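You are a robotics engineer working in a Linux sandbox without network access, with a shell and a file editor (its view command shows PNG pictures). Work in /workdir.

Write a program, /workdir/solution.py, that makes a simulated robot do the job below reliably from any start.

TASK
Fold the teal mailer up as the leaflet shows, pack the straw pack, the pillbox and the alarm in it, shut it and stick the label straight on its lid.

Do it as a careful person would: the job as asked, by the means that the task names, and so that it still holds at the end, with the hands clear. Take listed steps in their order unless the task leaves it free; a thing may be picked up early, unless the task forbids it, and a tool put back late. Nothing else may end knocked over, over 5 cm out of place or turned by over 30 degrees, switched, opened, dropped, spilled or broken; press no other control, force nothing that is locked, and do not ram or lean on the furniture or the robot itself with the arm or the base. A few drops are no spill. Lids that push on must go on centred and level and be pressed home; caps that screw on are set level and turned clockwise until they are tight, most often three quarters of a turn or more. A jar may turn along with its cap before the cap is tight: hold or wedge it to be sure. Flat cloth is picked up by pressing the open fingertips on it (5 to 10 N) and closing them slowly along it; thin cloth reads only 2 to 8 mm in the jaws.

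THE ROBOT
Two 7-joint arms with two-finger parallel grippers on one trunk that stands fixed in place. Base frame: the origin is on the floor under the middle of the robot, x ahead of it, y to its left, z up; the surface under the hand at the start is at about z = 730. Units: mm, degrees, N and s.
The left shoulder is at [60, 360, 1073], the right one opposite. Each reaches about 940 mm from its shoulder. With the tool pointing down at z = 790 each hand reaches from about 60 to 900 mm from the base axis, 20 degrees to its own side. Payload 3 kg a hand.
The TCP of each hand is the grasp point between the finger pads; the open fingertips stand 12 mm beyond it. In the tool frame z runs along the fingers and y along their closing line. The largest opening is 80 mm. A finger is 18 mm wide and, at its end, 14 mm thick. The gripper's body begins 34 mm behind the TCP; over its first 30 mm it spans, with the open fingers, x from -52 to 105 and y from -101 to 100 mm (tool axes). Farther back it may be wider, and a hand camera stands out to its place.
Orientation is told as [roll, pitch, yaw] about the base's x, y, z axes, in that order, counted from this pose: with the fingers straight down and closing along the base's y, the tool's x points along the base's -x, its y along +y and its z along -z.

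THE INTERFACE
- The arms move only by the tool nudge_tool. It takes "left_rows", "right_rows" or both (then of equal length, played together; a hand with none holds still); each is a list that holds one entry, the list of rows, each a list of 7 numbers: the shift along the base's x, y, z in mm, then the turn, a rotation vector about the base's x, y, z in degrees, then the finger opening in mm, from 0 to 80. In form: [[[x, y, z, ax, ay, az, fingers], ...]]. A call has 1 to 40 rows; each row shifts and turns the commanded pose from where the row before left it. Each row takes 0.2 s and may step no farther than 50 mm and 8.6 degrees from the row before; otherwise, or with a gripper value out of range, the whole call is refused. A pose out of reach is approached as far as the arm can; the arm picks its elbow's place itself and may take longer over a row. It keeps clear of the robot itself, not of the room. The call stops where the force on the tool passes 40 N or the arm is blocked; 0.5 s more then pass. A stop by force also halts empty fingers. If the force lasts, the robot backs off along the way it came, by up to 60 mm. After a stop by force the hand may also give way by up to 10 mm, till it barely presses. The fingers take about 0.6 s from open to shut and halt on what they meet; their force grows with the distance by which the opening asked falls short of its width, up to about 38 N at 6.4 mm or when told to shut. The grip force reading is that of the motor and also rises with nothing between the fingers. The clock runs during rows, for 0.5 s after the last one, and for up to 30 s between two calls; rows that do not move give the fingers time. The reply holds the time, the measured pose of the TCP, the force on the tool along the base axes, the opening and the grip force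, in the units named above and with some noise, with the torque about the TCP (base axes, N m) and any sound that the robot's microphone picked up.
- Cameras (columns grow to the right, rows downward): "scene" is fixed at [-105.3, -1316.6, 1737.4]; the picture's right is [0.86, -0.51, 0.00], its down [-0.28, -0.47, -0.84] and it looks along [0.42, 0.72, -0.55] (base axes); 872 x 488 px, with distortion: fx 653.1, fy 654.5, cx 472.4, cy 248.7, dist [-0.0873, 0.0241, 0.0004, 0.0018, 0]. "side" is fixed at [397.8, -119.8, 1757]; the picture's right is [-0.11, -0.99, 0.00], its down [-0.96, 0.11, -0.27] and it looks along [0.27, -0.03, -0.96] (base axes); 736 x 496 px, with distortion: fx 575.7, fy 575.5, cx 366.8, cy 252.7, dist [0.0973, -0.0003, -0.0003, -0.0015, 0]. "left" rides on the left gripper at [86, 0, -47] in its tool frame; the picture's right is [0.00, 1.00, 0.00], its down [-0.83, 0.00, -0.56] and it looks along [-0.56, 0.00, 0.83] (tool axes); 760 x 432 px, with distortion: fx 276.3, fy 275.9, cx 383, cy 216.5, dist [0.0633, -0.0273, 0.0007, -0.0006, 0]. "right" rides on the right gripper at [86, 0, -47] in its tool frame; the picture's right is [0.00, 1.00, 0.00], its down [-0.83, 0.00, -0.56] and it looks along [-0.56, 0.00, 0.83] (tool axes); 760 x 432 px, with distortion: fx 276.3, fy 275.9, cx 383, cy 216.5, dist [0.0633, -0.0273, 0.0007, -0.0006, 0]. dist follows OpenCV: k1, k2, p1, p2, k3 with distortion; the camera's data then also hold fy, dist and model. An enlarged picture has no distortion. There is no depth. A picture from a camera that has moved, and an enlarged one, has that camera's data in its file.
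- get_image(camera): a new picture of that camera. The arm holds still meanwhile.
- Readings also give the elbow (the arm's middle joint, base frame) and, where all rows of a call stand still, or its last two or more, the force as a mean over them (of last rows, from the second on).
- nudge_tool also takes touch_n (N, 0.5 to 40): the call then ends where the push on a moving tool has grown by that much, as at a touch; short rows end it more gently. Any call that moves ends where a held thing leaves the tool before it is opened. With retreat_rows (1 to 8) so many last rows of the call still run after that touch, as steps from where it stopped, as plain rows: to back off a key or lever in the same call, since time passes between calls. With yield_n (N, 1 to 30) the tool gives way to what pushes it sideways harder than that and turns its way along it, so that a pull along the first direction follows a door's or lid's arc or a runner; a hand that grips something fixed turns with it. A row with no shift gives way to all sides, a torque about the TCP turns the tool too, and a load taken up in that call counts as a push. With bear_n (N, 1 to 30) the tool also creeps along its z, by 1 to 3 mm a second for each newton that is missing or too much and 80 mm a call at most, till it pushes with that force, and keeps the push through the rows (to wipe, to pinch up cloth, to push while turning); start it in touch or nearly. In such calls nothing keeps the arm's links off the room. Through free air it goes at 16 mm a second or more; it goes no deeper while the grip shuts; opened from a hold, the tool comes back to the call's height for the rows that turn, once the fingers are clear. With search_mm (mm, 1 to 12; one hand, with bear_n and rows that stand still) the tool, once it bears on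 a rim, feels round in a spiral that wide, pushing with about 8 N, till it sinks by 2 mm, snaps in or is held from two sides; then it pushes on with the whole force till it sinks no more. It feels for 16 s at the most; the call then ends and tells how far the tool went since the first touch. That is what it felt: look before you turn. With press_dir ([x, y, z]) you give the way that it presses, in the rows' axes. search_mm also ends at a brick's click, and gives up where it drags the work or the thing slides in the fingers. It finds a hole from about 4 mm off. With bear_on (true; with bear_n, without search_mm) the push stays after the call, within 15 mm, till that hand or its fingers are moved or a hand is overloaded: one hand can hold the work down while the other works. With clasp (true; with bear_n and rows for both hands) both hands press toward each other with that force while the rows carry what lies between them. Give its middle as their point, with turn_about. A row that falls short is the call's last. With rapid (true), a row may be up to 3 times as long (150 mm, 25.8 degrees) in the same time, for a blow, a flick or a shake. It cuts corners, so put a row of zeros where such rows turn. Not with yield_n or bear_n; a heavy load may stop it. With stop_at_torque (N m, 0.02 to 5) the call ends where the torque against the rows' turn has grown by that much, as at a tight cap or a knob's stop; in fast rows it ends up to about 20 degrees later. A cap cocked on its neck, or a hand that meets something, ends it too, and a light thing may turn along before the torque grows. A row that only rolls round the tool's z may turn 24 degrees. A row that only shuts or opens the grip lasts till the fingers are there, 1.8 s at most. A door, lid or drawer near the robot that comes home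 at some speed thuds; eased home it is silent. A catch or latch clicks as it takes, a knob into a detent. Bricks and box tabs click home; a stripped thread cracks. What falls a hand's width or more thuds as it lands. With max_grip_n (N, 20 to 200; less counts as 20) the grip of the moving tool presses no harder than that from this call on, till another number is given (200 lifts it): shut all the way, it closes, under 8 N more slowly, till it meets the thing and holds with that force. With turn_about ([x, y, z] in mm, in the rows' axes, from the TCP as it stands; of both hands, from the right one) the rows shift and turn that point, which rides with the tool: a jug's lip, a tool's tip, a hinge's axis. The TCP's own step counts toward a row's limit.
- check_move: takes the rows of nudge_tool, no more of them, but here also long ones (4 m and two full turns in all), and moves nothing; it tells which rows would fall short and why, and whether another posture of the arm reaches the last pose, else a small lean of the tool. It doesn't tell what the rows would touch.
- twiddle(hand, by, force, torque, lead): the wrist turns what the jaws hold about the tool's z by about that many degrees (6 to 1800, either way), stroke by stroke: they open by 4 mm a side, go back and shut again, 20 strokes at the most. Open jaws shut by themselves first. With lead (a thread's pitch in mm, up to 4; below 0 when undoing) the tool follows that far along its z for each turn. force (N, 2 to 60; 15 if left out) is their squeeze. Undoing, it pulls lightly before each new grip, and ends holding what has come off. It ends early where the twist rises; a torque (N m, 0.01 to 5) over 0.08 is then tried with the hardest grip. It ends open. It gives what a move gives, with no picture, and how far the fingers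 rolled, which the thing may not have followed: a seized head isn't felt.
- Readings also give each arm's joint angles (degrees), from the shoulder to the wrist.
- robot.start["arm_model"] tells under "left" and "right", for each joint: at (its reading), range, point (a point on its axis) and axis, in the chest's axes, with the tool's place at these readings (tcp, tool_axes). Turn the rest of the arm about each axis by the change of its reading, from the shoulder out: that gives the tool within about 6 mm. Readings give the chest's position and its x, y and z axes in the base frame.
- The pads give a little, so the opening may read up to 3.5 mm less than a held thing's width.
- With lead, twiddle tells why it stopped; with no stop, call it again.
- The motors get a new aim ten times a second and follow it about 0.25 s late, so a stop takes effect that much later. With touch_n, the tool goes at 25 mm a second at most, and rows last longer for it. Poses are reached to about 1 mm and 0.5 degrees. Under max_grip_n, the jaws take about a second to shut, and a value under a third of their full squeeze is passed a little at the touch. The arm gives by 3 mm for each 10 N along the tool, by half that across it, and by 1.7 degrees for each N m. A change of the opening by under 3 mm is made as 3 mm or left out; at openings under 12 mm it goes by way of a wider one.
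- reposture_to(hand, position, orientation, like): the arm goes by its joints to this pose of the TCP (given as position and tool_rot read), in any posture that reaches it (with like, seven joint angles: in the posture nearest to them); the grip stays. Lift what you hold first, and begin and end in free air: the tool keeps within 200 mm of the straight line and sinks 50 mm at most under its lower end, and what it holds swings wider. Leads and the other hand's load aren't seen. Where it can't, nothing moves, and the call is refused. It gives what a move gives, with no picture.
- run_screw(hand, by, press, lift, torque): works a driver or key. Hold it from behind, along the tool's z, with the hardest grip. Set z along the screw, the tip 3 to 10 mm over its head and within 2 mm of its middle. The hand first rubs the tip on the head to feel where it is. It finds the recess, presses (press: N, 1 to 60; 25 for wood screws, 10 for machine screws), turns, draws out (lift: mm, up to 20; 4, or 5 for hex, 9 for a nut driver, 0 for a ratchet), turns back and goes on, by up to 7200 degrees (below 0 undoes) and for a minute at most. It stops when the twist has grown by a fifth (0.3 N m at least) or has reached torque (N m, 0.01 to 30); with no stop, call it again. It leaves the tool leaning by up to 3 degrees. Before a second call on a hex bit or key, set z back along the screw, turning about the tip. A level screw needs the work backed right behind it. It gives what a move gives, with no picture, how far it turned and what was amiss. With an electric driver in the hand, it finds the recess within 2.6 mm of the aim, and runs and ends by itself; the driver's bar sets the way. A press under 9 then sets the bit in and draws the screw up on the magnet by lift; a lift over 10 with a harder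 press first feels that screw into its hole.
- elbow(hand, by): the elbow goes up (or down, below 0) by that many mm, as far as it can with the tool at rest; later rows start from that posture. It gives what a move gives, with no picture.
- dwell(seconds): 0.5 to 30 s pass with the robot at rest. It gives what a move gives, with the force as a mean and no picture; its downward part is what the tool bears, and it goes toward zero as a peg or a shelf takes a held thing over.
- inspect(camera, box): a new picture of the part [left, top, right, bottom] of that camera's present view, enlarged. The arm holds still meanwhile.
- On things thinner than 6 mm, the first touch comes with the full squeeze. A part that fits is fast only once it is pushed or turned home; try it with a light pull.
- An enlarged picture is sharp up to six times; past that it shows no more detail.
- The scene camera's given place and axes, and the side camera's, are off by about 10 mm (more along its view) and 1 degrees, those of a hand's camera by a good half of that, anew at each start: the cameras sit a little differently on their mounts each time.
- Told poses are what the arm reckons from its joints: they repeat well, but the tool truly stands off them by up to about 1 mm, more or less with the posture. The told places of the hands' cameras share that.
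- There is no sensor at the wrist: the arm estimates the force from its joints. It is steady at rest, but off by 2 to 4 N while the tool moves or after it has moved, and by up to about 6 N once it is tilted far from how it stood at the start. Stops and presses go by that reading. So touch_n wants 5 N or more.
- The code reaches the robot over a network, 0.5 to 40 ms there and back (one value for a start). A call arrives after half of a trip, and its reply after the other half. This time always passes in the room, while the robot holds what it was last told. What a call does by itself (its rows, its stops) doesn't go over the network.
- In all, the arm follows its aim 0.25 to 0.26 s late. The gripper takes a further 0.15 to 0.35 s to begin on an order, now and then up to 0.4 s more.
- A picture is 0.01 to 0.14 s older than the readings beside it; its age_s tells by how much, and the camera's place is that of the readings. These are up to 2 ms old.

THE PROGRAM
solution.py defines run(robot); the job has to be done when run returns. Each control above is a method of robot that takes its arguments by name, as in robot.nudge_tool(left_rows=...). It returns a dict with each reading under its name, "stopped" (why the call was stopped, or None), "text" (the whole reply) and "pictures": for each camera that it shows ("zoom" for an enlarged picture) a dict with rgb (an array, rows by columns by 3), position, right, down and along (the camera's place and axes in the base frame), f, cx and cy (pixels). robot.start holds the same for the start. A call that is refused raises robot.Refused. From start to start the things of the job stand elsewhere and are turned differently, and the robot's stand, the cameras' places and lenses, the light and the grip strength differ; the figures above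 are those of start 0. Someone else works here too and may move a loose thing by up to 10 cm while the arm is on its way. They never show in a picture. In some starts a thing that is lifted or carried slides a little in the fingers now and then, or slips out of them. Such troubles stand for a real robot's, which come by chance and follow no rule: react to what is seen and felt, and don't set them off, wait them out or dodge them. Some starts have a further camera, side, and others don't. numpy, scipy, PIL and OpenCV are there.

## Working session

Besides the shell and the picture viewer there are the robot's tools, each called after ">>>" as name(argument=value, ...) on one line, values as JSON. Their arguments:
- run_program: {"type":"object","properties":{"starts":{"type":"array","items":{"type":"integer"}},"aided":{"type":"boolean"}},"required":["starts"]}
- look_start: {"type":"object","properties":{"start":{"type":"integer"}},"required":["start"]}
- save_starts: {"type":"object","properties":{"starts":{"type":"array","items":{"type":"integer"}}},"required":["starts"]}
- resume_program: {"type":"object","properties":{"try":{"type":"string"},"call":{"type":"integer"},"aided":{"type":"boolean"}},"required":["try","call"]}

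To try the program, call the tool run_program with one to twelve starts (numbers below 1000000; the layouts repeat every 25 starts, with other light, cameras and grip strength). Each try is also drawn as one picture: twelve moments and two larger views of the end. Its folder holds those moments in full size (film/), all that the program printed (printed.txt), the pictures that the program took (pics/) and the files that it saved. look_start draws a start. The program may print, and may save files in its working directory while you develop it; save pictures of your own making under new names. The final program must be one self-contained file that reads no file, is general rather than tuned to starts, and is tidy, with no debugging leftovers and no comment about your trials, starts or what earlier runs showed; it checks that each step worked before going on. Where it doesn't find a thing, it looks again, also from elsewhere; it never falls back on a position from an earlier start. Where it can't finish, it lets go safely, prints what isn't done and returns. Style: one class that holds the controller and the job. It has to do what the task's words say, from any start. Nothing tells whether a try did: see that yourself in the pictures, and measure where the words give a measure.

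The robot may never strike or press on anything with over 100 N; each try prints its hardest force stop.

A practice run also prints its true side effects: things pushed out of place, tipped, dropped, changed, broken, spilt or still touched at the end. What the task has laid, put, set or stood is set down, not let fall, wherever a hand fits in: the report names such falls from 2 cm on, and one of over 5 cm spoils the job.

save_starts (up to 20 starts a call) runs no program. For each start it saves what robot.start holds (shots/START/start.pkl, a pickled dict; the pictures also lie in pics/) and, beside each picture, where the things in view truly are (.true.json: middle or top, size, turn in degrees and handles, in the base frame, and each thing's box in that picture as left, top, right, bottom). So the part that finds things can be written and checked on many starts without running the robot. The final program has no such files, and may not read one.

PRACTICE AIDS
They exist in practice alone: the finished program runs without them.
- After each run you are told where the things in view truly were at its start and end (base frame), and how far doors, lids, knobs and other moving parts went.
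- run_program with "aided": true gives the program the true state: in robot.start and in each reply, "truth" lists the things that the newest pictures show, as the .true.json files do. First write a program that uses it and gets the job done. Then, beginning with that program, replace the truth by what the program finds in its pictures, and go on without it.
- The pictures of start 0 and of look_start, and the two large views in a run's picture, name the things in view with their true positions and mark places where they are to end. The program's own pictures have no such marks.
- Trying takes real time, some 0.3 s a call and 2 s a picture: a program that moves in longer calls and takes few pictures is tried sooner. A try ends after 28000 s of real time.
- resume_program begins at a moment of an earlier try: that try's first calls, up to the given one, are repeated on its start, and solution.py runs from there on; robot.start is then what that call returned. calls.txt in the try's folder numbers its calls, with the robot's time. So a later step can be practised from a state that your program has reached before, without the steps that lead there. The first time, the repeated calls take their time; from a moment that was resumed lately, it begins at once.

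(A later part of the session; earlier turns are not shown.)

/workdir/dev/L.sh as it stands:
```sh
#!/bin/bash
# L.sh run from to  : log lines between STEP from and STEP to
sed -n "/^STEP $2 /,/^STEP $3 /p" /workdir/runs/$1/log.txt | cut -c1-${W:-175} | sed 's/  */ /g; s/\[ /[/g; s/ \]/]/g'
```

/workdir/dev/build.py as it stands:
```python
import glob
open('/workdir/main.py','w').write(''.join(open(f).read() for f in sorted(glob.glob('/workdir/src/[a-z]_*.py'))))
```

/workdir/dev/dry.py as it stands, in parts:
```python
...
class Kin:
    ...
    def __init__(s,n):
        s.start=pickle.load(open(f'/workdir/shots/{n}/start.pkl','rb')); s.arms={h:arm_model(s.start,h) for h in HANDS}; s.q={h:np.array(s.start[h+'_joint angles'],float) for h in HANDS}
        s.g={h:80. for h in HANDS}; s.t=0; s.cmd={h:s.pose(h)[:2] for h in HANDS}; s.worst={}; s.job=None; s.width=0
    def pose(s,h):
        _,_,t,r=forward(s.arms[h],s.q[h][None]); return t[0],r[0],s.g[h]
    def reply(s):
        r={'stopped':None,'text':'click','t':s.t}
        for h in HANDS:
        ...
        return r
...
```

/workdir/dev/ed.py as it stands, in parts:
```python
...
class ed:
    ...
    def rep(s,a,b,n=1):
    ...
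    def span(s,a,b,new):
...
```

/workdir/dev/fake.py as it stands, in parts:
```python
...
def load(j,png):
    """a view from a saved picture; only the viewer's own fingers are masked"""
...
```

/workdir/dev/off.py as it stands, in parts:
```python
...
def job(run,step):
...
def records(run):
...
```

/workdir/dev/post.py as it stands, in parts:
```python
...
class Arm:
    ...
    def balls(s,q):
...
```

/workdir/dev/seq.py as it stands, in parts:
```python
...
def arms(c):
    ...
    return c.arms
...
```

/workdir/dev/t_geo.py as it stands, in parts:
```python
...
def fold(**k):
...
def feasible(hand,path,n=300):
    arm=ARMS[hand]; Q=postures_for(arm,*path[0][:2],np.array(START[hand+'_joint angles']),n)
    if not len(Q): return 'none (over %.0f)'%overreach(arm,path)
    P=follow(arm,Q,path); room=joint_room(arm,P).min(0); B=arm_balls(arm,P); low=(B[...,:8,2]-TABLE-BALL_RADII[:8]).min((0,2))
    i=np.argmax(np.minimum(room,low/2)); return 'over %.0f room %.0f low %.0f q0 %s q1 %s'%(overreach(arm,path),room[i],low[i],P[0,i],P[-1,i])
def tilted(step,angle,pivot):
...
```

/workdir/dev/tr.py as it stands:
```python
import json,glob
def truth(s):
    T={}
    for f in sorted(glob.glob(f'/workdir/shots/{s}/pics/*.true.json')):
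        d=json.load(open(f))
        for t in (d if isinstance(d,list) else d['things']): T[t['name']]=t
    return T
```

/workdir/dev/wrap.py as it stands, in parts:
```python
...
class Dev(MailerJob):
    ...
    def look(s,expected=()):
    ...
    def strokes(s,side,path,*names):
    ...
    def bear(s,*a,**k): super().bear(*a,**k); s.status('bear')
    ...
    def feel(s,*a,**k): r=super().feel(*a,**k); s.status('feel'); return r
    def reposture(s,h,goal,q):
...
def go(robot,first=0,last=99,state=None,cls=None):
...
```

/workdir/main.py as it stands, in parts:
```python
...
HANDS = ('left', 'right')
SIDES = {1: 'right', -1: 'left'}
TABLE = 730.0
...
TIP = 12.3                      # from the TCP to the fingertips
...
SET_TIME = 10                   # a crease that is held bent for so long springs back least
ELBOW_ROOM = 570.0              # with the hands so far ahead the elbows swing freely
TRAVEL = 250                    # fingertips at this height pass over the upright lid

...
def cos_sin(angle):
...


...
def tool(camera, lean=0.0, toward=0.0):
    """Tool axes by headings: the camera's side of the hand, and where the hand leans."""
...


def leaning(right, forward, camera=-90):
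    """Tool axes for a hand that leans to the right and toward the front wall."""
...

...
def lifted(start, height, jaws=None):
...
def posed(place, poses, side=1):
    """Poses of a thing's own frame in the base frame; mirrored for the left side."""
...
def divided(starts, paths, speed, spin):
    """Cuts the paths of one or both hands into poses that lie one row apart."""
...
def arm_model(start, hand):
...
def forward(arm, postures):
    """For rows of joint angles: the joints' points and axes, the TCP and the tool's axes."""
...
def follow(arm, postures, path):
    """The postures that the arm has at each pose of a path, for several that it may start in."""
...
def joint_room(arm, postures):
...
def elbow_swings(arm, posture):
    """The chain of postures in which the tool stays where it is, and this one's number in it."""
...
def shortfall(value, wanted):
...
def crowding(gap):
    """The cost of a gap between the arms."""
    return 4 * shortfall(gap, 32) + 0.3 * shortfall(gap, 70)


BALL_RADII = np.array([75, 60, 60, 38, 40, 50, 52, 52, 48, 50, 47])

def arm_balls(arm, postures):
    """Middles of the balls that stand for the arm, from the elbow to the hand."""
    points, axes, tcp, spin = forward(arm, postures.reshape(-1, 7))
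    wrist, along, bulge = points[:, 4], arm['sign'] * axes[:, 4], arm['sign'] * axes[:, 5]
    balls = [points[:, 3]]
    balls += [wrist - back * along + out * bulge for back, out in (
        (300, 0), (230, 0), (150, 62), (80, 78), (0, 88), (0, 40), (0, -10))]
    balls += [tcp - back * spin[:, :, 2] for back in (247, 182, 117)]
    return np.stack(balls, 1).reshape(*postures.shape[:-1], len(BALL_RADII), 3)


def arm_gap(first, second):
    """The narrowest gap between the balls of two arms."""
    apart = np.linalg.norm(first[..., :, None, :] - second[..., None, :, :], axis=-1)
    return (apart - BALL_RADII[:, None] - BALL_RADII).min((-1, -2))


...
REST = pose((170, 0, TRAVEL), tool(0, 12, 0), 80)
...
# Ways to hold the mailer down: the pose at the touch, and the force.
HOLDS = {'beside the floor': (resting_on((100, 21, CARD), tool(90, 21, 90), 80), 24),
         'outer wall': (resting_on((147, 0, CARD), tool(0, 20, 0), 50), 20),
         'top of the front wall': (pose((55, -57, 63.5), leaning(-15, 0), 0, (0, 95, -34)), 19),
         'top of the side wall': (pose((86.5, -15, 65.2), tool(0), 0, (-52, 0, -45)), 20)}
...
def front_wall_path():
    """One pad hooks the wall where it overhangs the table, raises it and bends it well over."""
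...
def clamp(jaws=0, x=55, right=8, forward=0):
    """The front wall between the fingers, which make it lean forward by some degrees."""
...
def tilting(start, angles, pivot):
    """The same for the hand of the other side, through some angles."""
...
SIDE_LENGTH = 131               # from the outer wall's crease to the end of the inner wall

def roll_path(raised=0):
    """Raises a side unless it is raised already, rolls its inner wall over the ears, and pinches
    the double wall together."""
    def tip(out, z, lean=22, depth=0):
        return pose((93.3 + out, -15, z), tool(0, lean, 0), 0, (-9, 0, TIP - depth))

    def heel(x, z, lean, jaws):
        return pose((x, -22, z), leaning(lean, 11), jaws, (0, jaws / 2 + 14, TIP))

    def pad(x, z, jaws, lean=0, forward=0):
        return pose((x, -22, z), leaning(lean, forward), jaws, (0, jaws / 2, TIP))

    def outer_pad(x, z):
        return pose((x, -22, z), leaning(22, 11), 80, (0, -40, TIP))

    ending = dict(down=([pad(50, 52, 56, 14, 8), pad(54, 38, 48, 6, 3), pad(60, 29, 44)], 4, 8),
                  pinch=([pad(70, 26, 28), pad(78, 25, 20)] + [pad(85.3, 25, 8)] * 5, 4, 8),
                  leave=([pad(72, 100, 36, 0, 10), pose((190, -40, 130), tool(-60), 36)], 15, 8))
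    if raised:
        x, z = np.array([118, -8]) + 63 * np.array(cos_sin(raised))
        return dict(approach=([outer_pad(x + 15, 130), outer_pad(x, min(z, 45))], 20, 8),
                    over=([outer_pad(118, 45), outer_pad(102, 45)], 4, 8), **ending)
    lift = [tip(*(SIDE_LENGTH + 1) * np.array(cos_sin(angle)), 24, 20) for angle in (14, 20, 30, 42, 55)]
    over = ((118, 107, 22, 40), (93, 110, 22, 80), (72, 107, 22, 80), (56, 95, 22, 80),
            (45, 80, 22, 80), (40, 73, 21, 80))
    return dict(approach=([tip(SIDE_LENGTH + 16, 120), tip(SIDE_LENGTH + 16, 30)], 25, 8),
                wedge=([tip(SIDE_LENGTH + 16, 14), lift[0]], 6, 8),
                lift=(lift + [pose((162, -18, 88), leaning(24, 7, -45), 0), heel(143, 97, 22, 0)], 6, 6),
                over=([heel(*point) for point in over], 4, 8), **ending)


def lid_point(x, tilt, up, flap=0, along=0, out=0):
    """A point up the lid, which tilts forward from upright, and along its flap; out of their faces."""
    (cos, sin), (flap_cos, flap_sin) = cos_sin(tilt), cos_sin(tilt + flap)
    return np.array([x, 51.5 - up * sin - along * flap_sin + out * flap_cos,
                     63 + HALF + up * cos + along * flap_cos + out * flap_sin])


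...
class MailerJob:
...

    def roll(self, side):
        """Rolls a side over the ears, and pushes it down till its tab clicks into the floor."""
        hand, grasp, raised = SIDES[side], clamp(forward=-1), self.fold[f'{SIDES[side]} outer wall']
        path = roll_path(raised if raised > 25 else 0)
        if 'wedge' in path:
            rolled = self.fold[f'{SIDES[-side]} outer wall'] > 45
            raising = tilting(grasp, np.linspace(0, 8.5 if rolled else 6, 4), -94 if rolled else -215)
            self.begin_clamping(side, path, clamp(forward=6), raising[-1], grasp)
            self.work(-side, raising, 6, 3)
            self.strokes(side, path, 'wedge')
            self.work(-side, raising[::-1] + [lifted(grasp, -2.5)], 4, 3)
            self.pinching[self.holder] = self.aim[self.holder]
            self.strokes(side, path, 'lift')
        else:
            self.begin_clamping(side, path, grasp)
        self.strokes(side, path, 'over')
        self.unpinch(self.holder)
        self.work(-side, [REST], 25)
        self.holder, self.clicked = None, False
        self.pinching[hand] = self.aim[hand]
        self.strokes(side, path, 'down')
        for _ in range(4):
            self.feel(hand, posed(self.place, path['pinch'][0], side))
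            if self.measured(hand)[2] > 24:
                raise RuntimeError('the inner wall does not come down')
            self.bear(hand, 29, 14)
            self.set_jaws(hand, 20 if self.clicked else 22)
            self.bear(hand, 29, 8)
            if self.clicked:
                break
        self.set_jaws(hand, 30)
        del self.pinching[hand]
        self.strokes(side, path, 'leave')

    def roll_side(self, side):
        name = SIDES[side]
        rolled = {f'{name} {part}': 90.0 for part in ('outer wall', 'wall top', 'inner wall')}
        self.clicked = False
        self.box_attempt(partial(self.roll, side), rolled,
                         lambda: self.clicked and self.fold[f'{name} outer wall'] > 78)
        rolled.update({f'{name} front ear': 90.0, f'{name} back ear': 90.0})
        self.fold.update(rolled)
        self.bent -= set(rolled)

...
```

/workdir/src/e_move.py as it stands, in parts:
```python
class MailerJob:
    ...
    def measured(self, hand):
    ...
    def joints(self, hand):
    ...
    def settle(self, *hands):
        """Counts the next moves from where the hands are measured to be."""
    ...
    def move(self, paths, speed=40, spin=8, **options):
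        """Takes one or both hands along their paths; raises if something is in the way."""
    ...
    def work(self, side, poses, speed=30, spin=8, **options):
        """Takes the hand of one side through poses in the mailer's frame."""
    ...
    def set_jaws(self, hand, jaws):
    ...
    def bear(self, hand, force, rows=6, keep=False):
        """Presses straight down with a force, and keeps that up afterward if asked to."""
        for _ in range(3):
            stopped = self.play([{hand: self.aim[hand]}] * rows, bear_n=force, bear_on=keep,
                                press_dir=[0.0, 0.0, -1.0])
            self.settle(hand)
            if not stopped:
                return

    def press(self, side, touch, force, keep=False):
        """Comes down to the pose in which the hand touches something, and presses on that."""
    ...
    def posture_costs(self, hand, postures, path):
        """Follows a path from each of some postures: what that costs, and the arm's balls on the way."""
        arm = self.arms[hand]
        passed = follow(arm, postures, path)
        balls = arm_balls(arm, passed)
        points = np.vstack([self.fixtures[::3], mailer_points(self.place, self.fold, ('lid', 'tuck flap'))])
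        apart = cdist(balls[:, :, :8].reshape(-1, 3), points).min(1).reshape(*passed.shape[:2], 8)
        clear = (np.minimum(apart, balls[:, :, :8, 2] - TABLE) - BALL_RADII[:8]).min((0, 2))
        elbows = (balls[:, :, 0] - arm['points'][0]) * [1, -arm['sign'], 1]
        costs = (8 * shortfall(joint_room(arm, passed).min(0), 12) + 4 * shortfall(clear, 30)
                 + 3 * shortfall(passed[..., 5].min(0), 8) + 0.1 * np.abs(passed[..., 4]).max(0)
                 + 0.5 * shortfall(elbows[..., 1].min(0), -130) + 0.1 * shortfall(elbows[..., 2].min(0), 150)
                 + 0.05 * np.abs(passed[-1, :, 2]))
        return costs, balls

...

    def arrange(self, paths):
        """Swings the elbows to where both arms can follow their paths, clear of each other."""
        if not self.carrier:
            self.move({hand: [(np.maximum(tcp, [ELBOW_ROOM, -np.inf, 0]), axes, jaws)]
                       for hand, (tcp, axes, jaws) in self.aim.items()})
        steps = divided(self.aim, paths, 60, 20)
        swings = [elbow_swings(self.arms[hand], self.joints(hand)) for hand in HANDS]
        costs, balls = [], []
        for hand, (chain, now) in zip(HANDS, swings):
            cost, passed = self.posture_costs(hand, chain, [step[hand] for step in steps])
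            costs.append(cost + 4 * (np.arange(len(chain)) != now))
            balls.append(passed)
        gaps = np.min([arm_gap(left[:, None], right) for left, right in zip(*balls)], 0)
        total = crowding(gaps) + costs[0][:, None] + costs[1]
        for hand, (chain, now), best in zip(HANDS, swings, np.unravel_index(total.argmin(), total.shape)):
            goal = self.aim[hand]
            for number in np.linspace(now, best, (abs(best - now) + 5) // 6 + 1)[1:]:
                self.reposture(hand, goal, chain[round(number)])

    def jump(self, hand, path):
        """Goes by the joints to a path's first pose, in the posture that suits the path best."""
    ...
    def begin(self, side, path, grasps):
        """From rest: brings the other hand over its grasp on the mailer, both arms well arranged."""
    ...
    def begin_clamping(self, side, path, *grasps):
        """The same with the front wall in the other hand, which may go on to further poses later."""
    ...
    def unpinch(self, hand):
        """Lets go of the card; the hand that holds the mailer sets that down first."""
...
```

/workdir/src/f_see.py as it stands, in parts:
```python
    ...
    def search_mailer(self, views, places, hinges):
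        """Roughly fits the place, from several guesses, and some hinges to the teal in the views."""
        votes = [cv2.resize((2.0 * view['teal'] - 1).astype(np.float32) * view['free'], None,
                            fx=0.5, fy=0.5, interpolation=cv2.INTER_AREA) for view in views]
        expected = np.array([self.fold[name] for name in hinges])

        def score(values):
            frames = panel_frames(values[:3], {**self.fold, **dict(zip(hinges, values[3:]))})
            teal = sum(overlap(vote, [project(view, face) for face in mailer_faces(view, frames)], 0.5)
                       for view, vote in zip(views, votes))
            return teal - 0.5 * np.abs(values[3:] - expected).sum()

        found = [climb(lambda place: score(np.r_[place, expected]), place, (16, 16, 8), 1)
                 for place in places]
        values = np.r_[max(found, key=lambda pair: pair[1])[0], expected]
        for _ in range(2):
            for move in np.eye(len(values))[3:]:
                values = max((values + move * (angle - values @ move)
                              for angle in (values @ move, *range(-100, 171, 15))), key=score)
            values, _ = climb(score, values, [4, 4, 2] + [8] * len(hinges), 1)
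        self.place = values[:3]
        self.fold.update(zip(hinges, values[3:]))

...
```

```bash
cd /workdir/dev; cat ed.py; python - <<'EOF'
from ed import ed
with ed('c_paths') as f:
    f.rep("np.interp(angle, [45, 90], [80, 30]), depth)","np.interp(angle, [90, 135], [80, 30]), depth)")
EOF
python build.py; cd ..; cat > solution.py <<'EOF'
import sys; sys.path.insert(0,'/workdir/dev')
from wrap import *
class X(Dev):
    def steps(s):
        def f():
            s.place=np.array([406.,-60.9,-91.2]); s.holder='right'; s.aim={h:s.measured(h) for h in HANDS}
            p=front_wall_path(); s.aim['left']=posed(s.place,p['touch'][0][-1:],-1)[0]
            s.strokes(-1,p,'lift','bend')
        return [('x',f)]
def run(robot): go(robot,2,3,'070_start7',X)
EOF
```

```text
"""edit helper: with ed('e_move') as f: f.rep(a,b); f.span(start,end,new)"""
class ed:
    def __init__(s,n): s.p=f'/workdir/src/{n}.py' if '/' not in n else n; s.s=open(s.p).read()
    def __enter__(s): return s
    def __exit__(s,t,*a):
        if t is None: open(s.p,'w').write(s.s)
    def rep(s,a,b,n=1):
        assert s.s.count(a)==n,(s.s.count(a),a); s.s=s.s.replace(a,b)
    def span(s,a,b,new):
        assert s.s.count(a)==1,(s.s.count(a),a); i=s.s.index(a); j=s.s.index(b,i+1) if b else len(s.s); s.s=s.s[:i]+new+s.s[j:]
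```

>>> resume_program(try="070_start7", call=76, aided=true)

```text
start 7: the program ran to its end; ended at 161 s after 2 calls; force stops 0; side effects: kit box is still touched; kit box front is still touched; kit box right side is still touched; picture: runs/074_start7/film.png
truly, at the start (base frame, mm): teal mailer middle [451.0, -75.0, 731.0], turned -94.0 degrees; straw pack middle [593.0, 173.0, 738.0], turned -101.0 degrees; teal mailer inside top [455.0, -75.0, 733.0], turned -94.0 degrees; pillbox middle [715.0, 296.0, 738.0], turned 106.0 degrees; alarm middle [525.0, 284.0, 737.0], turned -1.0 degrees; label middle [631.0, -442.0, 805.0], turned -120.0 degrees; teal mailer right back ear middle [525.0, -193.0, 731.0], turned to 0.0 degrees (shut 90.0, open 0.0); teal mailer right lid wing middle [608.0, -192.0, 731.0], turned to 0.0 degrees (shut 90.0, open 0.0); teal mailer right outer wall middle [442.0, -200.0, 731.0], turned to -0.0 degrees (shut 90.0, open 0.0); teal mailer right wall top middle [440.0, -235.0, 731.0], turned to -0.0 degrees (shut 90.0, open 0.0); teal mailer right inner wall middle [438.0, -268.0, 731.0], turned to -0.0 degrees (shut 90.0, open 0.0); teal mailer back wall middle [534.0, -81.0, 731.0], turned to -0.0 degrees (shut 90.0, open 0.0); teal mailer lid middle [615.0, -87.0, 731.0], turned to -0.0 degrees (shut 90.0, open 0.0); teal mailer tuck flap middle [693.0, -92.0, 731.0], turned to -0.0 degrees (shut 90.0, open 0.0); teal mailer left inner wall middle [465.0, 118.0, 731.0], turned to -0.0 degrees (shut 90.0, open 0.0); teal mailer right front ear middle [362.0, -182.0, 731.0], turned to -0.0 degrees (shut 90.0, open 0.0)
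truly, at the end (base frame, mm): teal mailer middle [411.0, -60.0, 731.0], turned -93.0 degrees; straw pack middle [591.0, 436.0, 738.0], turned -180.0 degrees; teal mailer inside top [415.0, -60.0, 733.0], turned -93.0 degrees; pillbox middle [715.0, 296.0, 738.0], turned 106.0 degrees; alarm middle [442.0, 357.0, 737.0], turned -90.0 degrees; label middle [631.0, -442.0, 805.0], turned -120.0 degrees; teal mailer right outer wall middle [405.0, -185.0, 731.0], turned to -0.0 degrees (shut 90.0, open 0.0); teal mailer right front ear middle [375.0, -171.0, 754.0], turned to -14.0 degrees (shut 90.0, open 0.0); teal mailer right wall top middle [404.0, -220.0, 731.0], turned to 0.5 degrees (shut 90.0, open 0.0); teal mailer left front ear middle [384.0, 53.0, 754.0], turned to -14.0 degrees (shut 90.0, open 0.0); teal mailer front wall middle [384.0, -59.0, 751.0], turned to 142.2 degrees (shut 90.0, open 0.0); teal mailer right back ear middle [487.0, -176.0, 732.0], turned to 0.5 degrees (shut 90.0, open 0.0); teal mailer left outer wall middle [416.0, 65.0, 731.0], turned to 0.0 degrees (shut 90.0, open 0.0); teal mailer right inner wall middle [402.0, -254.0, 732.0], turned to 0.0 degrees (shut 90.0, open 0.0); teal mailer left back ear middle [497.0, 49.0, 732.0], turned to 0.1 degrees (shut 90.0, open 0.0); teal mailer left wall top middle [418.0, 100.0, 732.0], turned to -0.0 degrees (shut 90.0, open 0.0)
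truly, parts that move: teal mailer right back ear turns from 90 (shut) to 0 (open) degrees: 0 at the start, 0 to 0.5 on the way, 0.5 at the end; teal mailer right lid wing turns from 90 (shut) to 0 (open) degrees: 0 at the start, 0 to 0 on the way, 0 at the end; teal mailer right outer wall turns from 90 (shut) to 0 (open) degrees: -0 at the start, -0 to -0 on the way, -0 at the end; teal mailer right wall top turns from 90 (shut) to 0 (open) degrees: -0 at the start, -0 to 0.5 on the way, 0.5 at the end; teal mailer right inner wall turns from 90 (shut) to 0 (open) degrees: -0 at the start, -0 to -0 on the way, 0 at the end; teal mailer back wall turns from 90 (shut) to 0 (open) degrees: -0 at the start, -0 to -0 on the way, 0 at the end; teal mailer lid turns from 90 (shut) to 0 (open) degrees: -0 at the start, -0 to -0 on the way, -0 at the end; teal mailer tuck flap turns from 90 (shut) to 0 (open) degrees: -0 at the start, -0 to -0 on the way, -0 at the end
(partial run: steps 2..2 only)
The mailer is folded, packed, shut and labelled.
```

```bash
cd /workdir; cut -c1-250 runs/074_start7/log.txt | sed 's/  */ /g' | head -8
```

```text
 lift c51 l[-59 -12 56] e[-1 -1 1] F[-1 -2 1] g80/0 r F[-2 0 23] [-1. 4.2 -1.2] fw 84 
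 bend c52 l[-58 6 32] e[ 0 -1 4] F[-2 -5 11] g30/2 r F[-2 1 23] [-0.8 4.5 -1.5] rfe -14 lfe -14 fw 142 
END call 52 t 161.4 real 13
```

```bash
cd /workdir/dev; cat > t_g2.py <<'EOF'
import sys,pickle; sys.path.insert(0,'/workdir')
from main import *
np.set_printoptions(precision=0,suppress=True,linewidth=200)
st=pickle.load(open('/workdir/shots/7/start.pkl','rb')); A={h:arm_model(st,h) for h in HANDS}
ql=np.array([20.2,23.4,24.5,139.9,-79.3,21.,22.8]); qr=np.array([-118.8,-32.5,148.3,134.8,43.7,44.,-182.4])
def B(h,q):
    b=arm_balls(A[h],q); _,_,t,r=forward(A[h],q[None]); return np.vstack([b]+[t[0]+r[0]@v for v in([0,70,-70],[0,-70,-70],[85,0,-72])])
R=np.r_[BALL_RADII,36,36,30]
l,r=B('left',ql),B('right',qr); print(np.c_[l,r])
d=np.linalg.norm(l[:,None]-r,axis=-1)-R[:,None]-R; print(d)
print(A['right']['range'].T)
EOF
python t_g2.py
```

```text
[[ 231.  261. 1333.  208. -180. 1302.]
 [ 301.  183. 1281.  303. -136. 1247.]
 [ 310.  160. 1215.  330. -141. 1183.]
 [ 268.  162. 1123.  370.  -85. 1109.]
 [ 264.  146. 1053.  399.  -73. 1044.]
 [ 266.  124.  976.  432.  -69.  971.]
 [ 306.  102.  989.  425. -116.  971.]
 [ 348.   79. 1003.  418. -166.  972.]
 [ 288.    6. 1027.  515. -169.  978.]
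 [ 308.    5.  965.  492. -167.  917.]
 [ 328.    4.  903.  469. -164.  857.]
 [ 409.   -3.  880.  446. -232.  812.]
 [ 276.    9.  837.  460.  -93.  813.]
 [ 349.   88.  861.  533. -170.  784.]]
[[293. 278. 305. 322. 358. 405. 431. 463. 503. 526. 560. 638. 559. 655.]
 [241. 201. 219. 227. 262. 310. 336. 368. 403. 429. 466. 546. 470. 562.]
 [230. 178. 183. 175. 202. 246. 274. 308. 346. 368. 402. 482. 402. 496.]
 [278. 227. 217. 191. 202. 233. 263. 301. 351. 360. 382. 458. 371. 475.]
 [299. 245. 222. 182. 178. 195. 227. 265. 322. 320. 334. 408. 315. 425.]
 [325. 268. 233. 180. 158. 154. 186. 226. 287. 273. 276. 346. 248. 361.]
 [305. 239. 200. 141. 114. 111. 145. 187. 242. 233. 240. 315. 216. 327.]
 [292. 217. 173. 106.  74.  70. 108. 152. 200. 195. 210. 290. 192. 297.]
 [219. 155. 110.  61.  49.  73.  92. 122. 195. 191. 206. 273. 208. 309.]
 [272. 206. 153.  92.  54.  44.  66. 101. 173. 156. 161. 228. 150. 257.]
 [333. 266. 208. 143.  89.  46.  70. 105. 170. 140. 131. 196. 104. 217.]
 [389. 309. 246. 172. 103.  29.  59. 100. 136. 102.  91. 170.  52. 163.]
 [396. 340. 285. 228. 179. 133. 148. 175. 246. 204. 177. 224. 139. 251.]
 [430. 359. 305. 234. 179. 128. 162. 203. 250. 217. 203. 272. 152. 266.]]
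[[-164.  -99. -164.    6. -164.  -33. -209.]
 [ 164.   99.  164.  174.  164.  179.  119.]]
```

```bash
cd /workdir/dev; cat > t_g3.py <<'EOF'
import sys,pickle; sys.path.insert(0,'/workdir')
from dry import *
import off
np.set_printoptions(precision=0,suppress=True,linewidth=200)
recs=off.records('070_start7')
for call in (64,83):
    r=[r for r in recs if r['call']==call][0]; j=off.job('070_start7',2); k=Kin(7); j.robot=k; k.job=j; j.target=None
    k.q={h:np.array(r['reading'][h+'_joint angles']) for h in HANDS}; k.cmd={h:k.pose(h)[:2] for h in HANDS}; j.reading=k.reply(); j.aim={h:j.measured(h) for h in HANDS}
    j.place=np.array([406,-60.9,-91.2]) if call==64 else np.array([417.9,-60.1,-94.6])
    print('start',k.q)
    pc=j.posture_costs
    def spy(hand,postures,path):
        c,b=pc(hand,postures,path); passed=follow(j.arms[hand],postures,path)
        if hand=='right':
            for i in range(0,len(c),2): print(hand,postures[i],'%.0f'%c[i],passed[len(path)//2,i],passed[-1,i],'room %.0f'%joint_room(j.arms[hand],passed[:,i]).min())
        return c,b
    j.posture_costs=spy
    j.begin(-1,front_wall_path(),[HOLDS['beside the floor'][0]]); print('chosen',k.q)
EOF
OMP_NUM_THREADS=1 python t_g3.py
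```

```text
start {'left': array([-18., -18.,  48., 145.,  34.,  46., -84.]), 'right': array([ 29., -21., -14., 154.,   9.,  44., -81.])}
right [  86.   86. -106.  124.   88.  108. -127.] 248 [ 107.   94.  -77.  131.   93.  102. -204.] [ 105.   93.  -84.  137.   85.  106. -212.] room -3
right [  90.   70. -100.  124.   78.   94. -125.] 209 [ 101.   73.  -70.  132.   81.   83. -204.] [ 102.   70.  -79.  137.   74.   86. -209.] room 0
right [  93.   55.  -96.  125.   68.   81. -122.] 134 [  92.   55.  -61.  132.   69.   67. -200.] [  96.   50.  -72.  139.   61.   69. -203.] room 6
right [  95.   39.  -92.  126.   57.   69. -116.] 65 [  81.   43.  -50.  134.   58.   55. -194.] [  86.   34.  -62.  141.   48.   56. -194.] room 15
right [  95.   24.  -88.  128.   44.   58. -109.] 48 [  73.   37.  -42.  135.   50.   49. -190.] [  77.   26.  -53.  142.   39.   50. -188.] room 19
right [ 93.  10. -84. 130.  29.  51. -99.] 41 [  68.   34.  -37.  135.   46.   46. -188.] [  72.   23.  -48.  142.   35.   49. -185.] room 21
right [ 81.   3. -70. 130.  20.  48. -93.] 36 [  65.   33.  -34.  135.   44.   45. -186.] [  68.   21.  -45.  142.   32.   47. -184.] room 23
right [ 64.   2. -53. 130.  18.  48. -91.] 25 [  58.   31.  -28.  136.   39.   42. -182.] [  60.   19.  -37.  143.   28.   46. -180.] room 27
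right [ 47.   1. -36. 130.  17.  48. -91.] 10 [  46.   28.  -17.  137.   31.   39. -177.] [  47.   16.  -25.  143.   22.   44. -176.] room 31
right [ 30.   1. -19. 130.  17.  47. -90.] 3 [  33.   27.   -5.  138.   21.   36. -170.] [  31.   15.  -10.  144.   16.   42. -171.] room 30
right [ 13.   1.  -2. 130.  16.  47. -90.] 2 [  19.   27.    7.  138.   11.   35. -163.] [  15.   15.    5.  144.    9.   42. -167.] room 30
right [ -4.   1.  15. 131.  16.  47. -90.] 3 [   5.   28.   19.  138.   -1.   34. -155.] [  -2.   16.   21.  144.    3.   41. -162.] room 30
right [-21.   1.  32. 131.  15.  47. -89.] 3 [  -8.   31.   30.  138.  -13.   35. -146.] [ -18.   18.   35.  144.   -5.   41. -156.] room 30
right [-38.   2.  49. 131.  15.  47. -89.] 5 [ -18.   35.   38.  137.  -24.   37. -138.] [ -32.   23.   48.  144.  -15.   42. -149.] room 30
right [-55.   3.  66. 131.  13.  47. -88.] 6 [ -26.   40.   45.  137.  -33.   40. -132.] [ -42.   28.   56.  143.  -25.   45. -142.] room 31
right [-70.   7.  82. 131.   7.  46. -84.] 7 [ -32.   44.   50.  136.  -40.   43. -127.] [ -48.   34.   62.  142.  -33.   48. -136.] room 32
right [-75.  18.  87. 131.  -8.  46. -72.] 8 [ -38.   50.   54.  135.  -48.   48. -122.] [ -53.   41.   66.  141.  -42.   52. -130.] room 33
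right [-75.  30.  89. 130. -25.  49. -61.] 11 [ -44.   58.   60.  134.  -57.   54. -117.] [ -58.   51.   71.  140.  -52.   59. -123.] room 34
right [-75.  44.  91. 128. -40.  56. -50.] 17 [ -49.   68.   65.  133.  -66.   63. -112.] [ -62.   62.   74.  139.  -60.   68. -118.] room 31
right [-73.  59.  94. 127. -53.  66. -42.] 23 [ -54.   78.   69.  132.  -73.   73. -109.] [ -65.   74.   78.  138.  -68.   78. -114.] room 21
chosen {'left': array([ 17., -17.,   8., 150.,  20.,  43., -80.]), 'right': array([ -38.,   34.,   58.,  139.,  -29.,   47., -133.])}
start {'left': array([ 11., -13.,  20., 146.,  23.,  41., -76.]), 'right': array([-120.,   28.,  133.,  154.,  -14.,   44.,  -63.])}
right [ -92.  -83.   75.  124.   86.  105. -125.] 221 [ -75.  -90.  104.  131.   91.   99. -202.] [ -77.  -88.   97.  136.   84.  102. -209.] room 0
right [ -89.  -68.   80.  125.   76.   91. -123.] 178 [ -81.  -70.  111.  131.   79.   80. -201.] [ -80.  -66.  103.  137.   72.   83. -205.] room 4
right [ -86.  -52.   85.  126.   66.   78. -120.] 100 [ -91.  -53.  121.  132.   67.   65. -196.] [ -87.  -46.  110.  138.   59.   67. -199.] room 10
right [ -84.  -36.   88.  127.   54.   66. -114.] 63 [-102.  -42.  132.  133.   57.   54. -191.] [ -97.  -32.  120.  140.   47.   55. -191.] room 18
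right [ -84.  -22.   92.  129.   41.   56. -105.] 50 [-110.  -36.  140.  134.   50.   49. -187.] [-106.  -26.  128.  141.   39.   51. -186.] room 22
right [-86.  -8.  97. 130.  26.  49. -96.] 44 [-113.  -35.  143.  134.   47.   47. -185.] [-110.  -23.  132.  141.   36.   49. -183.] room 21
right [-100.   -3.  111.  131.   19.   47.  -90.] 40 [-116.  -33.  146.  135.   45.   45. -184.] [-113.  -22.  136.  141.   34.   48. -182.] room 18
right [-117.   -1.  128.  131.   17.   47.  -89.] 36 [-124.  -31.  153.  135.   40.   42. -180.] [-122.  -19.  144.  142.   29.   46. -178.] room 11
right [-134.   -1.  145.  131.   16.   47.  -89.] 105 [-135.  -28.  163.  136.   32.   39. -175.] [-135.  -17.  156.  142.   23.   44. -174.] room 1
chosen {'left': array([  8., -17.,  16., 150.,  23.,  44., -83.]), 'right': array([-120.,  -21.,  147.,  138.,   31.,   47., -174.])}
```

```bash
cd /workdir/dev; python - <<'EOF'
from ed import ed
with ed('a_head') as f:
    f.rep("ELBOW_ROOM = 570.0 ","ELBOW_ROOM = 600.0 ")
    f.rep("TRAVEL = 250 ","GIVE = 0.35                     # how far an arm yields to each newton along its tool\nTRAVEL = 250 ")
with ed('b_arm') as f:
    f.rep("4 * shortfall(gap, 32) + 0.3 * shortfall(gap, 70)","4 * shortfall(gap, 35) + 0.5 * shortfall(gap, 70)")
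    f.rep("BALL_RADII = np.array([75, 60, 60, 38, 40, 50, 52, 52, 48, 50, 47])",
"""BALL_RADII = np.array([75, 60, 60, 38, 40, 50, 52, 52, 48, 50, 47, 36, 36])
FOREARM = np.arange(len(BALL_RADII)) < 8    # the balls whose places depend on the elbow's""")
    f.rep("    balls += [tcp - back * spin[:, :, 2] for back in (247, 182, 117)]",
          "    balls += [tcp + spin @ [0, y, -back] for y, back in ((0, 247), (0, 182), (0, 117), (70, 70), (-70, 70))]")
    f.span("def arm_gap(first, second):",None,'''def arm_gap(first, second):
    """The narrowest gap between the balls of two arms, but for those between their hands."""
    apart = np.linalg.norm(first[..., :, None, :] - second[..., None, :, :], axis=-1)
    return (apart - BALL_RADII[:, None] - BALL_RADII)[..., FOREARM[:, None] | FOREARM].min(-1)
''')
with ed('e_move') as f:
    f.rep('''            self.settle(hand)
            if not stopped:
                return
''','''            self.settle(hand)
            if not stopped:
                self.aim[hand] = lifted(self.aim[hand], -GIVE * force)
                return
''')
    f.span("        apart = cdist(balls[:, :, :8]","        elbows = ",'''        forearm = balls[:, :, FOREARM]
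        apart = cdist(forearm.reshape(-1, 3), points).min(1).reshape(forearm.shape[:3])
        clear = (np.minimum(apart, forearm[..., 2] - TABLE) - BALL_RADII[FOREARM]).min((0, 2))
''')
    f.span("    def arrange(self, paths):","        steps = divided(self.aim, paths, 60, 20)",'''    def swing_elbow(self, hand, chain, now, best):
        goal = self.aim[hand]
        for number in np.linspace(now, best, (abs(best - now) + 5) // 6 + 1)[1:]:
            self.reposture(hand, goal, chain[round(number)])

    def unwind(self, hand):
        """Stands the upper arm upright and turns it half round if the shoulder has wound itself up."""
        chain, now = elbow_swings(self.arms[hand], self.joints(hand))
        upright = np.abs(chain[:, 1]).argmin()
        swivel, tilt, twist, *rest = chain[upright]
        if abs(twist) > 100:
            self.swing_elbow(hand, chain, now, upright)
            half = 180 * np.sign(twist)
            self.reposture(hand, self.aim[hand], np.r_[swivel + half, -tilt, twist - half, rest])

    def arrange(self, paths):
        """Swings the elbows to where both arms can follow their paths, clear of each other."""
        if not self.carrier:
            self.move({hand: [(np.maximum(tcp, [ELBOW_ROOM, -np.inf, 0]), axes, jaws)]
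                       for hand, (tcp, axes, jaws) in self.aim.items()})
            for hand in HANDS:
                self.unwind(hand)
''')
    f.rep('''            goal = self.aim[hand]
            for number in np.linspace(now, best, (abs(best - now) + 5) // 6 + 1)[1:]:
                self.reposture(hand, goal, chain[round(number)])

    def jump''','''            self.swing_elbow(hand, chain, now, best)

    def jump''')
with ed('f_see') as f:
    f.rep('''            for move in np.eye(len(values))[3:]:
                values = max((values + move * (angle - values @ move)
                              for angle in (values @ move, *range(-100, 171, 15))), key=score)
''','''            for name, move in zip(hinges, np.eye(len(values))[3:]):
                angles = (values @ move, *range(-105 if name == 'lid' else 0, 136, 15))
                values = max((values + move * (angle - values @ move) for angle in angles), key=score)
''')
with ed('c_paths') as f:
    f.span("def roll_path(raised=0):","def lid_point(",'''def roll_path(raised=0):
    """Raises a side unless it is raised already, rolls its inner wall over the ears, and pinches
    the double wall together. The pinch leans inward, which lifts the inner wall's tab along."""
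    def tip(out, z, lean=22, depth=0):
        return pose((93.3 + out, -15, z), tool(0, lean, 0), 0, (-9, 0, TIP - depth))

    def heel(x, z, lean, jaws):
        return pose((x, -22, z), leaning(lean, 11), jaws, (0, jaws / 2 + 14, TIP))

    def pad(x, z, jaws, lean=0, forward=0, finger=1):
        return pose((x, -22, z), leaning(lean, forward), jaws, (0, finger * jaws / 2, TIP))

    def outer_pad(x, z, jaws=80, lean=22, forward=11):
        return pad(x, z, jaws, lean, forward, -1)

    pinch = [pad(68, 24, 32, -6), pad(76, 22, 23, -13)] + [pad(83, 22, 8, -13)] * 4 + [pad(85.3, 25, 8)] * 4
    ending = dict(pinch=(pinch, 4, 4), leave=([pad(72, 100, 36, 0, 10), pose((190, -40, 130), tool(-60), 36)], 15, 8))
    if raised:
        x, z = np.array([118, -8]) + 63 * np.array(cos_sin(raised))
        return dict(approach=([outer_pad(x + 15, 130), outer_pad(x, min(z, 45))], 20, 8),
                    over=([outer_pad(118, 45), outer_pad(96, 45)] + [outer_pad(96, 45, 58)] * 4
                          + [outer_pad(96, 37, 52, 11, 6), outer_pad(96, 29, 44, 0, 0)], 4, 4), **ending)
    lift = [tip(*(SIDE_LENGTH + 1) * np.array(cos_sin(angle)), 24, 20) for angle in (14, 20, 30, 42, 55)]
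    over = ((118, 107, 22, 40), (93, 110, 22, 80), (72, 107, 22, 80), (56, 95, 22, 80),
            (45, 80, 22, 80), (40, 73, 21, 80))
    return dict(approach=([tip(SIDE_LENGTH + 16, 120), tip(SIDE_LENGTH + 16, 30)], 25, 8),
                wedge=([tip(SIDE_LENGTH + 16, 14), lift[0]], 6, 8),
                lift=(lift + [pose((162, -18, 88), leaning(24, 7, -45), 0), heel(143, 97, 22, 0)], 6, 6),
                over=([heel(*point) for point in over], 4, 8),
                down=([pad(50, 52, 56, 14, 8), pad(54, 38, 48, 6, 3), pad(60, 29, 44)], 4, 8), **ending)


''')
with ed('h_job') as f:
    f.span("    def roll(self, side):","    def roll_side(self, side):",'''    def roll(self, side):
        """Rolls a side over the ears, and pushes it down till its tab clicks into the floor."""
        hand, raised = SIDES[side], self.fold[f'{SIDES[side]} outer wall']
        path = roll_path(raised if raised > 25 else 0)
        if 'wedge' in path:
            grasp, rolled = clamp(forward=-1), self.fold[f'{SIDES[-side]} outer wall'] > 45
            raising = tilting(grasp, np.linspace(0, 8.5 if rolled else 6, 4), -94 if rolled else -215)
            self.begin_clamping(side, path, clamp(forward=6), raising[-1], grasp)
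            self.work(-side, raising, 6, 3)
            self.strokes(side, path, 'wedge')
            self.work(-side, raising[::-1] + [lifted(grasp, -2.5)], 4, 3)
            self.pinching[self.holder] = self.aim[self.holder]
            self.strokes(side, path, 'lift')
        else:
            self.begin_clamping(side, path, clamp(0, 68, 16))
        self.strokes(side, path, 'over')
        self.unpinch(self.holder)
        self.work(-side, [REST], 25)
        self.holder, self.clicked = None, False
        self.pinching[hand] = self.aim[hand]
        if 'down' in path:
            self.strokes(side, path, 'down')
        for _ in range(6):
            self.feel(hand, posed(self.place, path['pinch'][0], side), *path['pinch'][1:])
            if self.measured(hand)[2] > 27:
                raise RuntimeError('the inner wall does not come down')
            if self.measured(hand)[2] < 13:
                self.bear(hand, 29, 14)
                self.set_jaws(hand, 20)
                self.bear(hand, 30, 12)
            if self.clicked:
                break
        self.set_jaws(hand, 30)
        del self.pinching[hand]
        self.strokes(side, path, 'leave')

''')
EOF
python build.py; cd ..; cat > solution.py <<'EOF'
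import sys; sys.path.insert(0,'/workdir/dev')
from wrap import *
def run(robot): go(robot,8,10,'070_start1')
EOF
```

```text
(no output)
```

>>> resume_program(try="070_start1", call=226, aided=true)

```text
start 1: the program ran to its end; ended at 670 s after 62 calls; force stops 0; side effects: none; picture: runs/075_start1/film.png
truly, at the start (base frame, mm): teal mailer middle [587.0, 11.0, 731.0], turned -77.0 degrees; straw pack middle [718.0, 434.0, 738.0], turned -97.0 degrees; teal mailer inside top [591.0, 12.0, 733.0], turned -77.0 degrees; pillbox middle [807.0, 318.0, 738.0], turned 124.0 degrees; alarm middle [572.0, 371.0, 737.0], turned -153.0 degrees; label middle [725.0, -372.0, 805.0], turned -102.0 degrees; teal mailer left inner wall middle [544.0, 200.0, 731.0], turned to -0.0 degrees (shut 90.0, open 0.0); teal mailer left wall top middle [552.0, 167.0, 731.0], turned to -0.0 degrees (shut 90.0, open 0.0); teal mailer left outer wall middle [559.0, 133.0, 731.0], turned to -0.0 degrees (shut 90.0, open 0.0); teal mailer left front ear middle [483.0, 103.0, 731.0], turned to -0.0 degrees (shut 90.0, open 0.0); teal mailer front wall middle [506.0, -7.0, 731.0], turned to 0.0 degrees (shut 90.0, open 0.0); teal mailer right front ear middle [532.0, -116.0, 731.0], turned to -0.0 degrees (shut 90.0, open 0.0); teal mailer left back ear middle [642.0, 139.0, 731.0], turned to 0.0 degrees (shut 90.0, open 0.0); teal mailer right outer wall middle [614.0, -111.0, 731.0], turned to -0.0 degrees (shut 90.0, open 0.0); teal mailer left lid wing middle [724.0, 150.0, 731.0], turned to 0.0 degrees (shut 90.0, open 0.0); teal mailer right wall top middle [622.0, -145.0, 731.0], turned to -0.0 degrees (shut 90.0, open 0.0)
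truly, at the end (base frame, mm): teal mailer middle [546.0, -63.0, 731.0], turned -90.0 degrees; straw pack middle [718.0, 434.0, 738.0], turned -97.0 degrees; teal mailer inside top [550.0, -63.0, 733.0], turned -90.0 degrees; pillbox middle [807.0, 318.0, 738.0], turned 124.0 degrees; alarm middle [572.0, 371.0, 737.0], turned -153.0 degrees; label middle [725.0, -372.0, 805.0], turned -102.0 degrees; teal mailer left lid wing middle [601.0, 42.0, 844.0], turned to -0.1 degrees (shut 90.0, open 0.0); teal mailer right lid wing middle [602.0, -168.0, 844.0], turned to -1.1 degrees (shut 90.0, open 0.0); teal mailer tuck flap middle [606.0, -63.0, 922.0], turned to -0.0 degrees (shut 90.0, open 0.0); teal mailer left wall top middle [546.0, 27.0, 794.0], turned to 92.2 degrees (shut 90.0, open 0.0); teal mailer right wall top middle [546.0, -153.0, 794.0], turned to 90.6 degrees (shut 90.0, open 0.0); teal mailer lid middle [601.0, -63.0, 844.0], turned to -3.1 degrees (shut 90.0, open 0.0); teal mailer left outer wall middle [546.0, 30.0, 763.0], turned to 89.6 degrees (shut 90.0, open 0.0); teal mailer right outer wall middle [546.0, -157.0, 763.0], turned to 89.6 degrees (shut 90.0, open 0.0); teal mailer left inner wall middle [546.0, 23.0, 764.0], turned to 87.2 degrees (shut 90.0, open 0.0); teal mailer right inner wall middle [546.0, -150.0, 764.0], turned to 88.7 degrees (shut 90.0, open 0.0)
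truly, parts that move: teal mailer left inner wall turns from 90 (shut) to 0 (open) degrees: -0 at the start, -0 to 109.5 on the way, 87.2 at the end; teal mailer left wall top turns from 90 (shut) to 0 (open) degrees: -0 at the start, -0 to 97.6 on the way, 92.2 at the end; teal mailer left outer wall turns from 90 (shut) to 0 (open) degrees: -0 at the start, -0.1 to 90.4 on the way, 89.6 at the end; teal mailer left front ear turns from 90 (shut) to 0 (open) degrees: -0 at the start, -12.9 to 153.4 on the way, 89.5 at the end; teal mailer front wall turns from 90 (shut) to 0 (open) degrees: 0 at the start, 0 to 141.1 on the way, 90.6 at the end; teal mailer right front ear turns from 90 (shut) to 0 (open) degrees: -0 at the start, -12.9 to 156.1 on the way, 89.5 at the end; teal mailer left back ear turns from 90 (shut) to 0 (open) degrees: 0 at the start, -23.5 to 148.6 on the way, 89.4 at the end; teal mailer right outer wall turns from 90 (shut) to 0 (open) degrees: -0 at the start, -0.1 to 90.5 on the way, 89.6 at the end
(partial run: steps 8..9 only)
The mailer is folded, packed, shut and labelled.
```

```bash
cd /workdir; W=200 dev/L.sh 075_start1 8 10 | head -60
```

```text
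STEP 8 roll the right side over call 226 t 524.0
 pinch c234 l F[0 -1 1] [-0.1 0.6 -0.1] 
 approach c236 l F[0 0 0] r[248 -15 26] e[-1 0 -1] F[1 -1 1] g0/16 [-0.2 0.8 0.1] 
 wedge c238 l F[-1 0 0] r[222 -14 9] e[0 1 -1] F[1 1 1] g0/16 [-2.2 0.8 -0.4] low 5 
 lift c240 l F[-1 1 5] r[156 -21 92] e[1 0 0] F[3 -1 2] g0/16 [-0.5 1.9 0.1] riw 7 fw 91 rwt 8 row 58 
 over c241 l F[-2 -1 6] r[91 -20 55] e[0 0 1] F[1 1 2] g80/0 [-0.4 1.5 -0.2] rwt 58 row 90 riw 34 fw 91 
 feel c242 l F[-2 1 5] r[91 -20 55] e[0 0 1] F[0 1 2] g80/0 [-0.4 1.5 -0.2] rwt 60 row 90 riw 33 fw 91 
 down c246 r[82 -22 29] e[0 0 0] F[-1 -1 3] g44/1 [7.1 1.5 1.1] riw 63 row 88 rwt 76 
 feel c247 r[89 -22 25] e[0 0 0] F[-1 0 1] g9/5 [-1.3 2.4 -0.1] riw 116 row 90 rwt 63 
 bear c248 r[89 -21 21] e[0 0 10] F[3 -2 27] g10/5 [-1.3 2.6 0.2] row 90 riw 108 rwt 72 
 bear c250 r[88 -20 20] e[0 0 10] F[3 -7 30] g20/0 [1.4 2.5 0.5] riw 88 row 90 rwt 80 
 feel c251 r[91 -22 24] e[2 0 -1] F[-1 0 2] g9/5 [0.7 3.5 -0.1] row 90 riw 114 rwt 66 
 SOUND call 252 heard: click
 bear c252 r[91 -21 20] e[0 0 10] F[4 -5 28] g10/6 [0.4 3.6 -0.4] row 90 riw 97 rwt 84 
 bear c254 r[89 -21 19] e[0 0 10] F[0 -7 31] g20/0 [0.1 3.6 0.2] riw 88 row 90 rwt 92 bw 88 
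 leave c256 r[192 -41 129] e[2 -1 -1] F[1 0 1] g36/0 [0.8 4.4 -0.1] rwt 91 row 90 riw 88 fw 88 
 look c260 t604 [540.8 -61.5 -89.9] err [0.5 0.2 -0.1] share 0.94 fw 89/88 bw 88/88 l -2/-3 *row 90/90 *rwt 86/91 *riw 90/88 cpu 1
STEP 9 roll the left side over call 260 t 604.3
 pinch c266 r F[0 -1 1] [0.1 0.8 -0.5] 
 approach c268 l[-249 -15 26] e[0 0 0] F[-1 0 1] g0/17 r F[1 0 0] [0.5 0.2 -0.1] 
 wedge c270 l[-221 -16 9] e[0 0 -1] F[-1 -1 0] g0/17 r F[0 0 1] [1.7 0.7 -0.3] 
 lift c272 l[-156 -22 92] e[0 -1 0] F[-1 -1 -1] g0/18 r F[0 -1 6] [1. 1.4 -0.7] liw 7 lwt 8 low 58 
 over c273 l[-90 -20 55] e[0 0 1] F[0 -1 1] g80/0 r F[2 -2 9] [1. 1.4 -0.7] lwt 80 low 90 liw 10 
 feel c274 l[-91 -20 55] e[0 0 1] F[0 -1 1] g80/0 r F[2 -1 8] [1. 1.4 -0.7] lwt 80 low 90 liw 9 
 down c278 l[-82 -23 30] e[0 -1 1] F[-1 0 2] g44/1 [-7.1 1.7 -1.7] liw 39 low 89 lwt 98 
 feel c279 l[-90 -22 26] e[-1 0 1] F[-1 1 2] g9/8 [-0.4 4.7 0.1] liw 110 low 90 lwt 71 
 SOUND call 280 heard: click
 bear c280 l[-89 -22 19] e[0 0 10] F[-3 -1 29] g10/5 [1.6 4.7 0.1] low 90 liw 87 lwt 93 
 bear c282 l[-87 -21 19] e[0 0 10] F[-5 -7 30] g20/0 [1.6 4.8 -0.2] liw 87 low 90 lwt 92 
 leave c284 l[-192 -40 129] e[-2 0 -1] F[0 0 1] g36/0 [1.5 5.2 -0.1] lwt 92 low 90 liw 87 
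 look c288 t670 [545.8 -63.6 -90.] err [-0.6 0.2 -0.] share 0.91 fw 91/91 bw 89/89 l -2/-3 *low 90/90 *lwt 90/92 *liw 90/87 cpu 1
END call 288 t 669.7 real 161
```

```bash
cd /workdir/dev; python - <<'EOF'
from ed import ed
with ed('h_job') as f:
    f.span("            if self.measured(hand)[2] < 13:","        self.set_jaws(hand, 30)",'''            if self.measured(hand)[2] < 13:
                self.bear(hand, 29, 14)
                if not self.clicked:
                    self.feel(hand, [lifted(self.aim[hand], -2.4)], 0.4)
            if self.clicked:
                self.set_jaws(hand, 20)
                self.bear(hand, 30, 12)
                break
''')
EOF
python build.py; cd ..; cat > solution.py <<'EOF'
import sys; sys.path.insert(0,'/workdir/dev')
from wrap import *
class X(Dev):
    def roll_side(s,side):
        s.aim={h:s.measured(h) for h in HANDS}
        s.look({f'left {p}':90. for p in ('outer wall','wall top','inner wall')}); super().roll_side(side)
def run(robot): go(robot,9,10,'070_start1',X)
EOF
```

```text
(no output)
```

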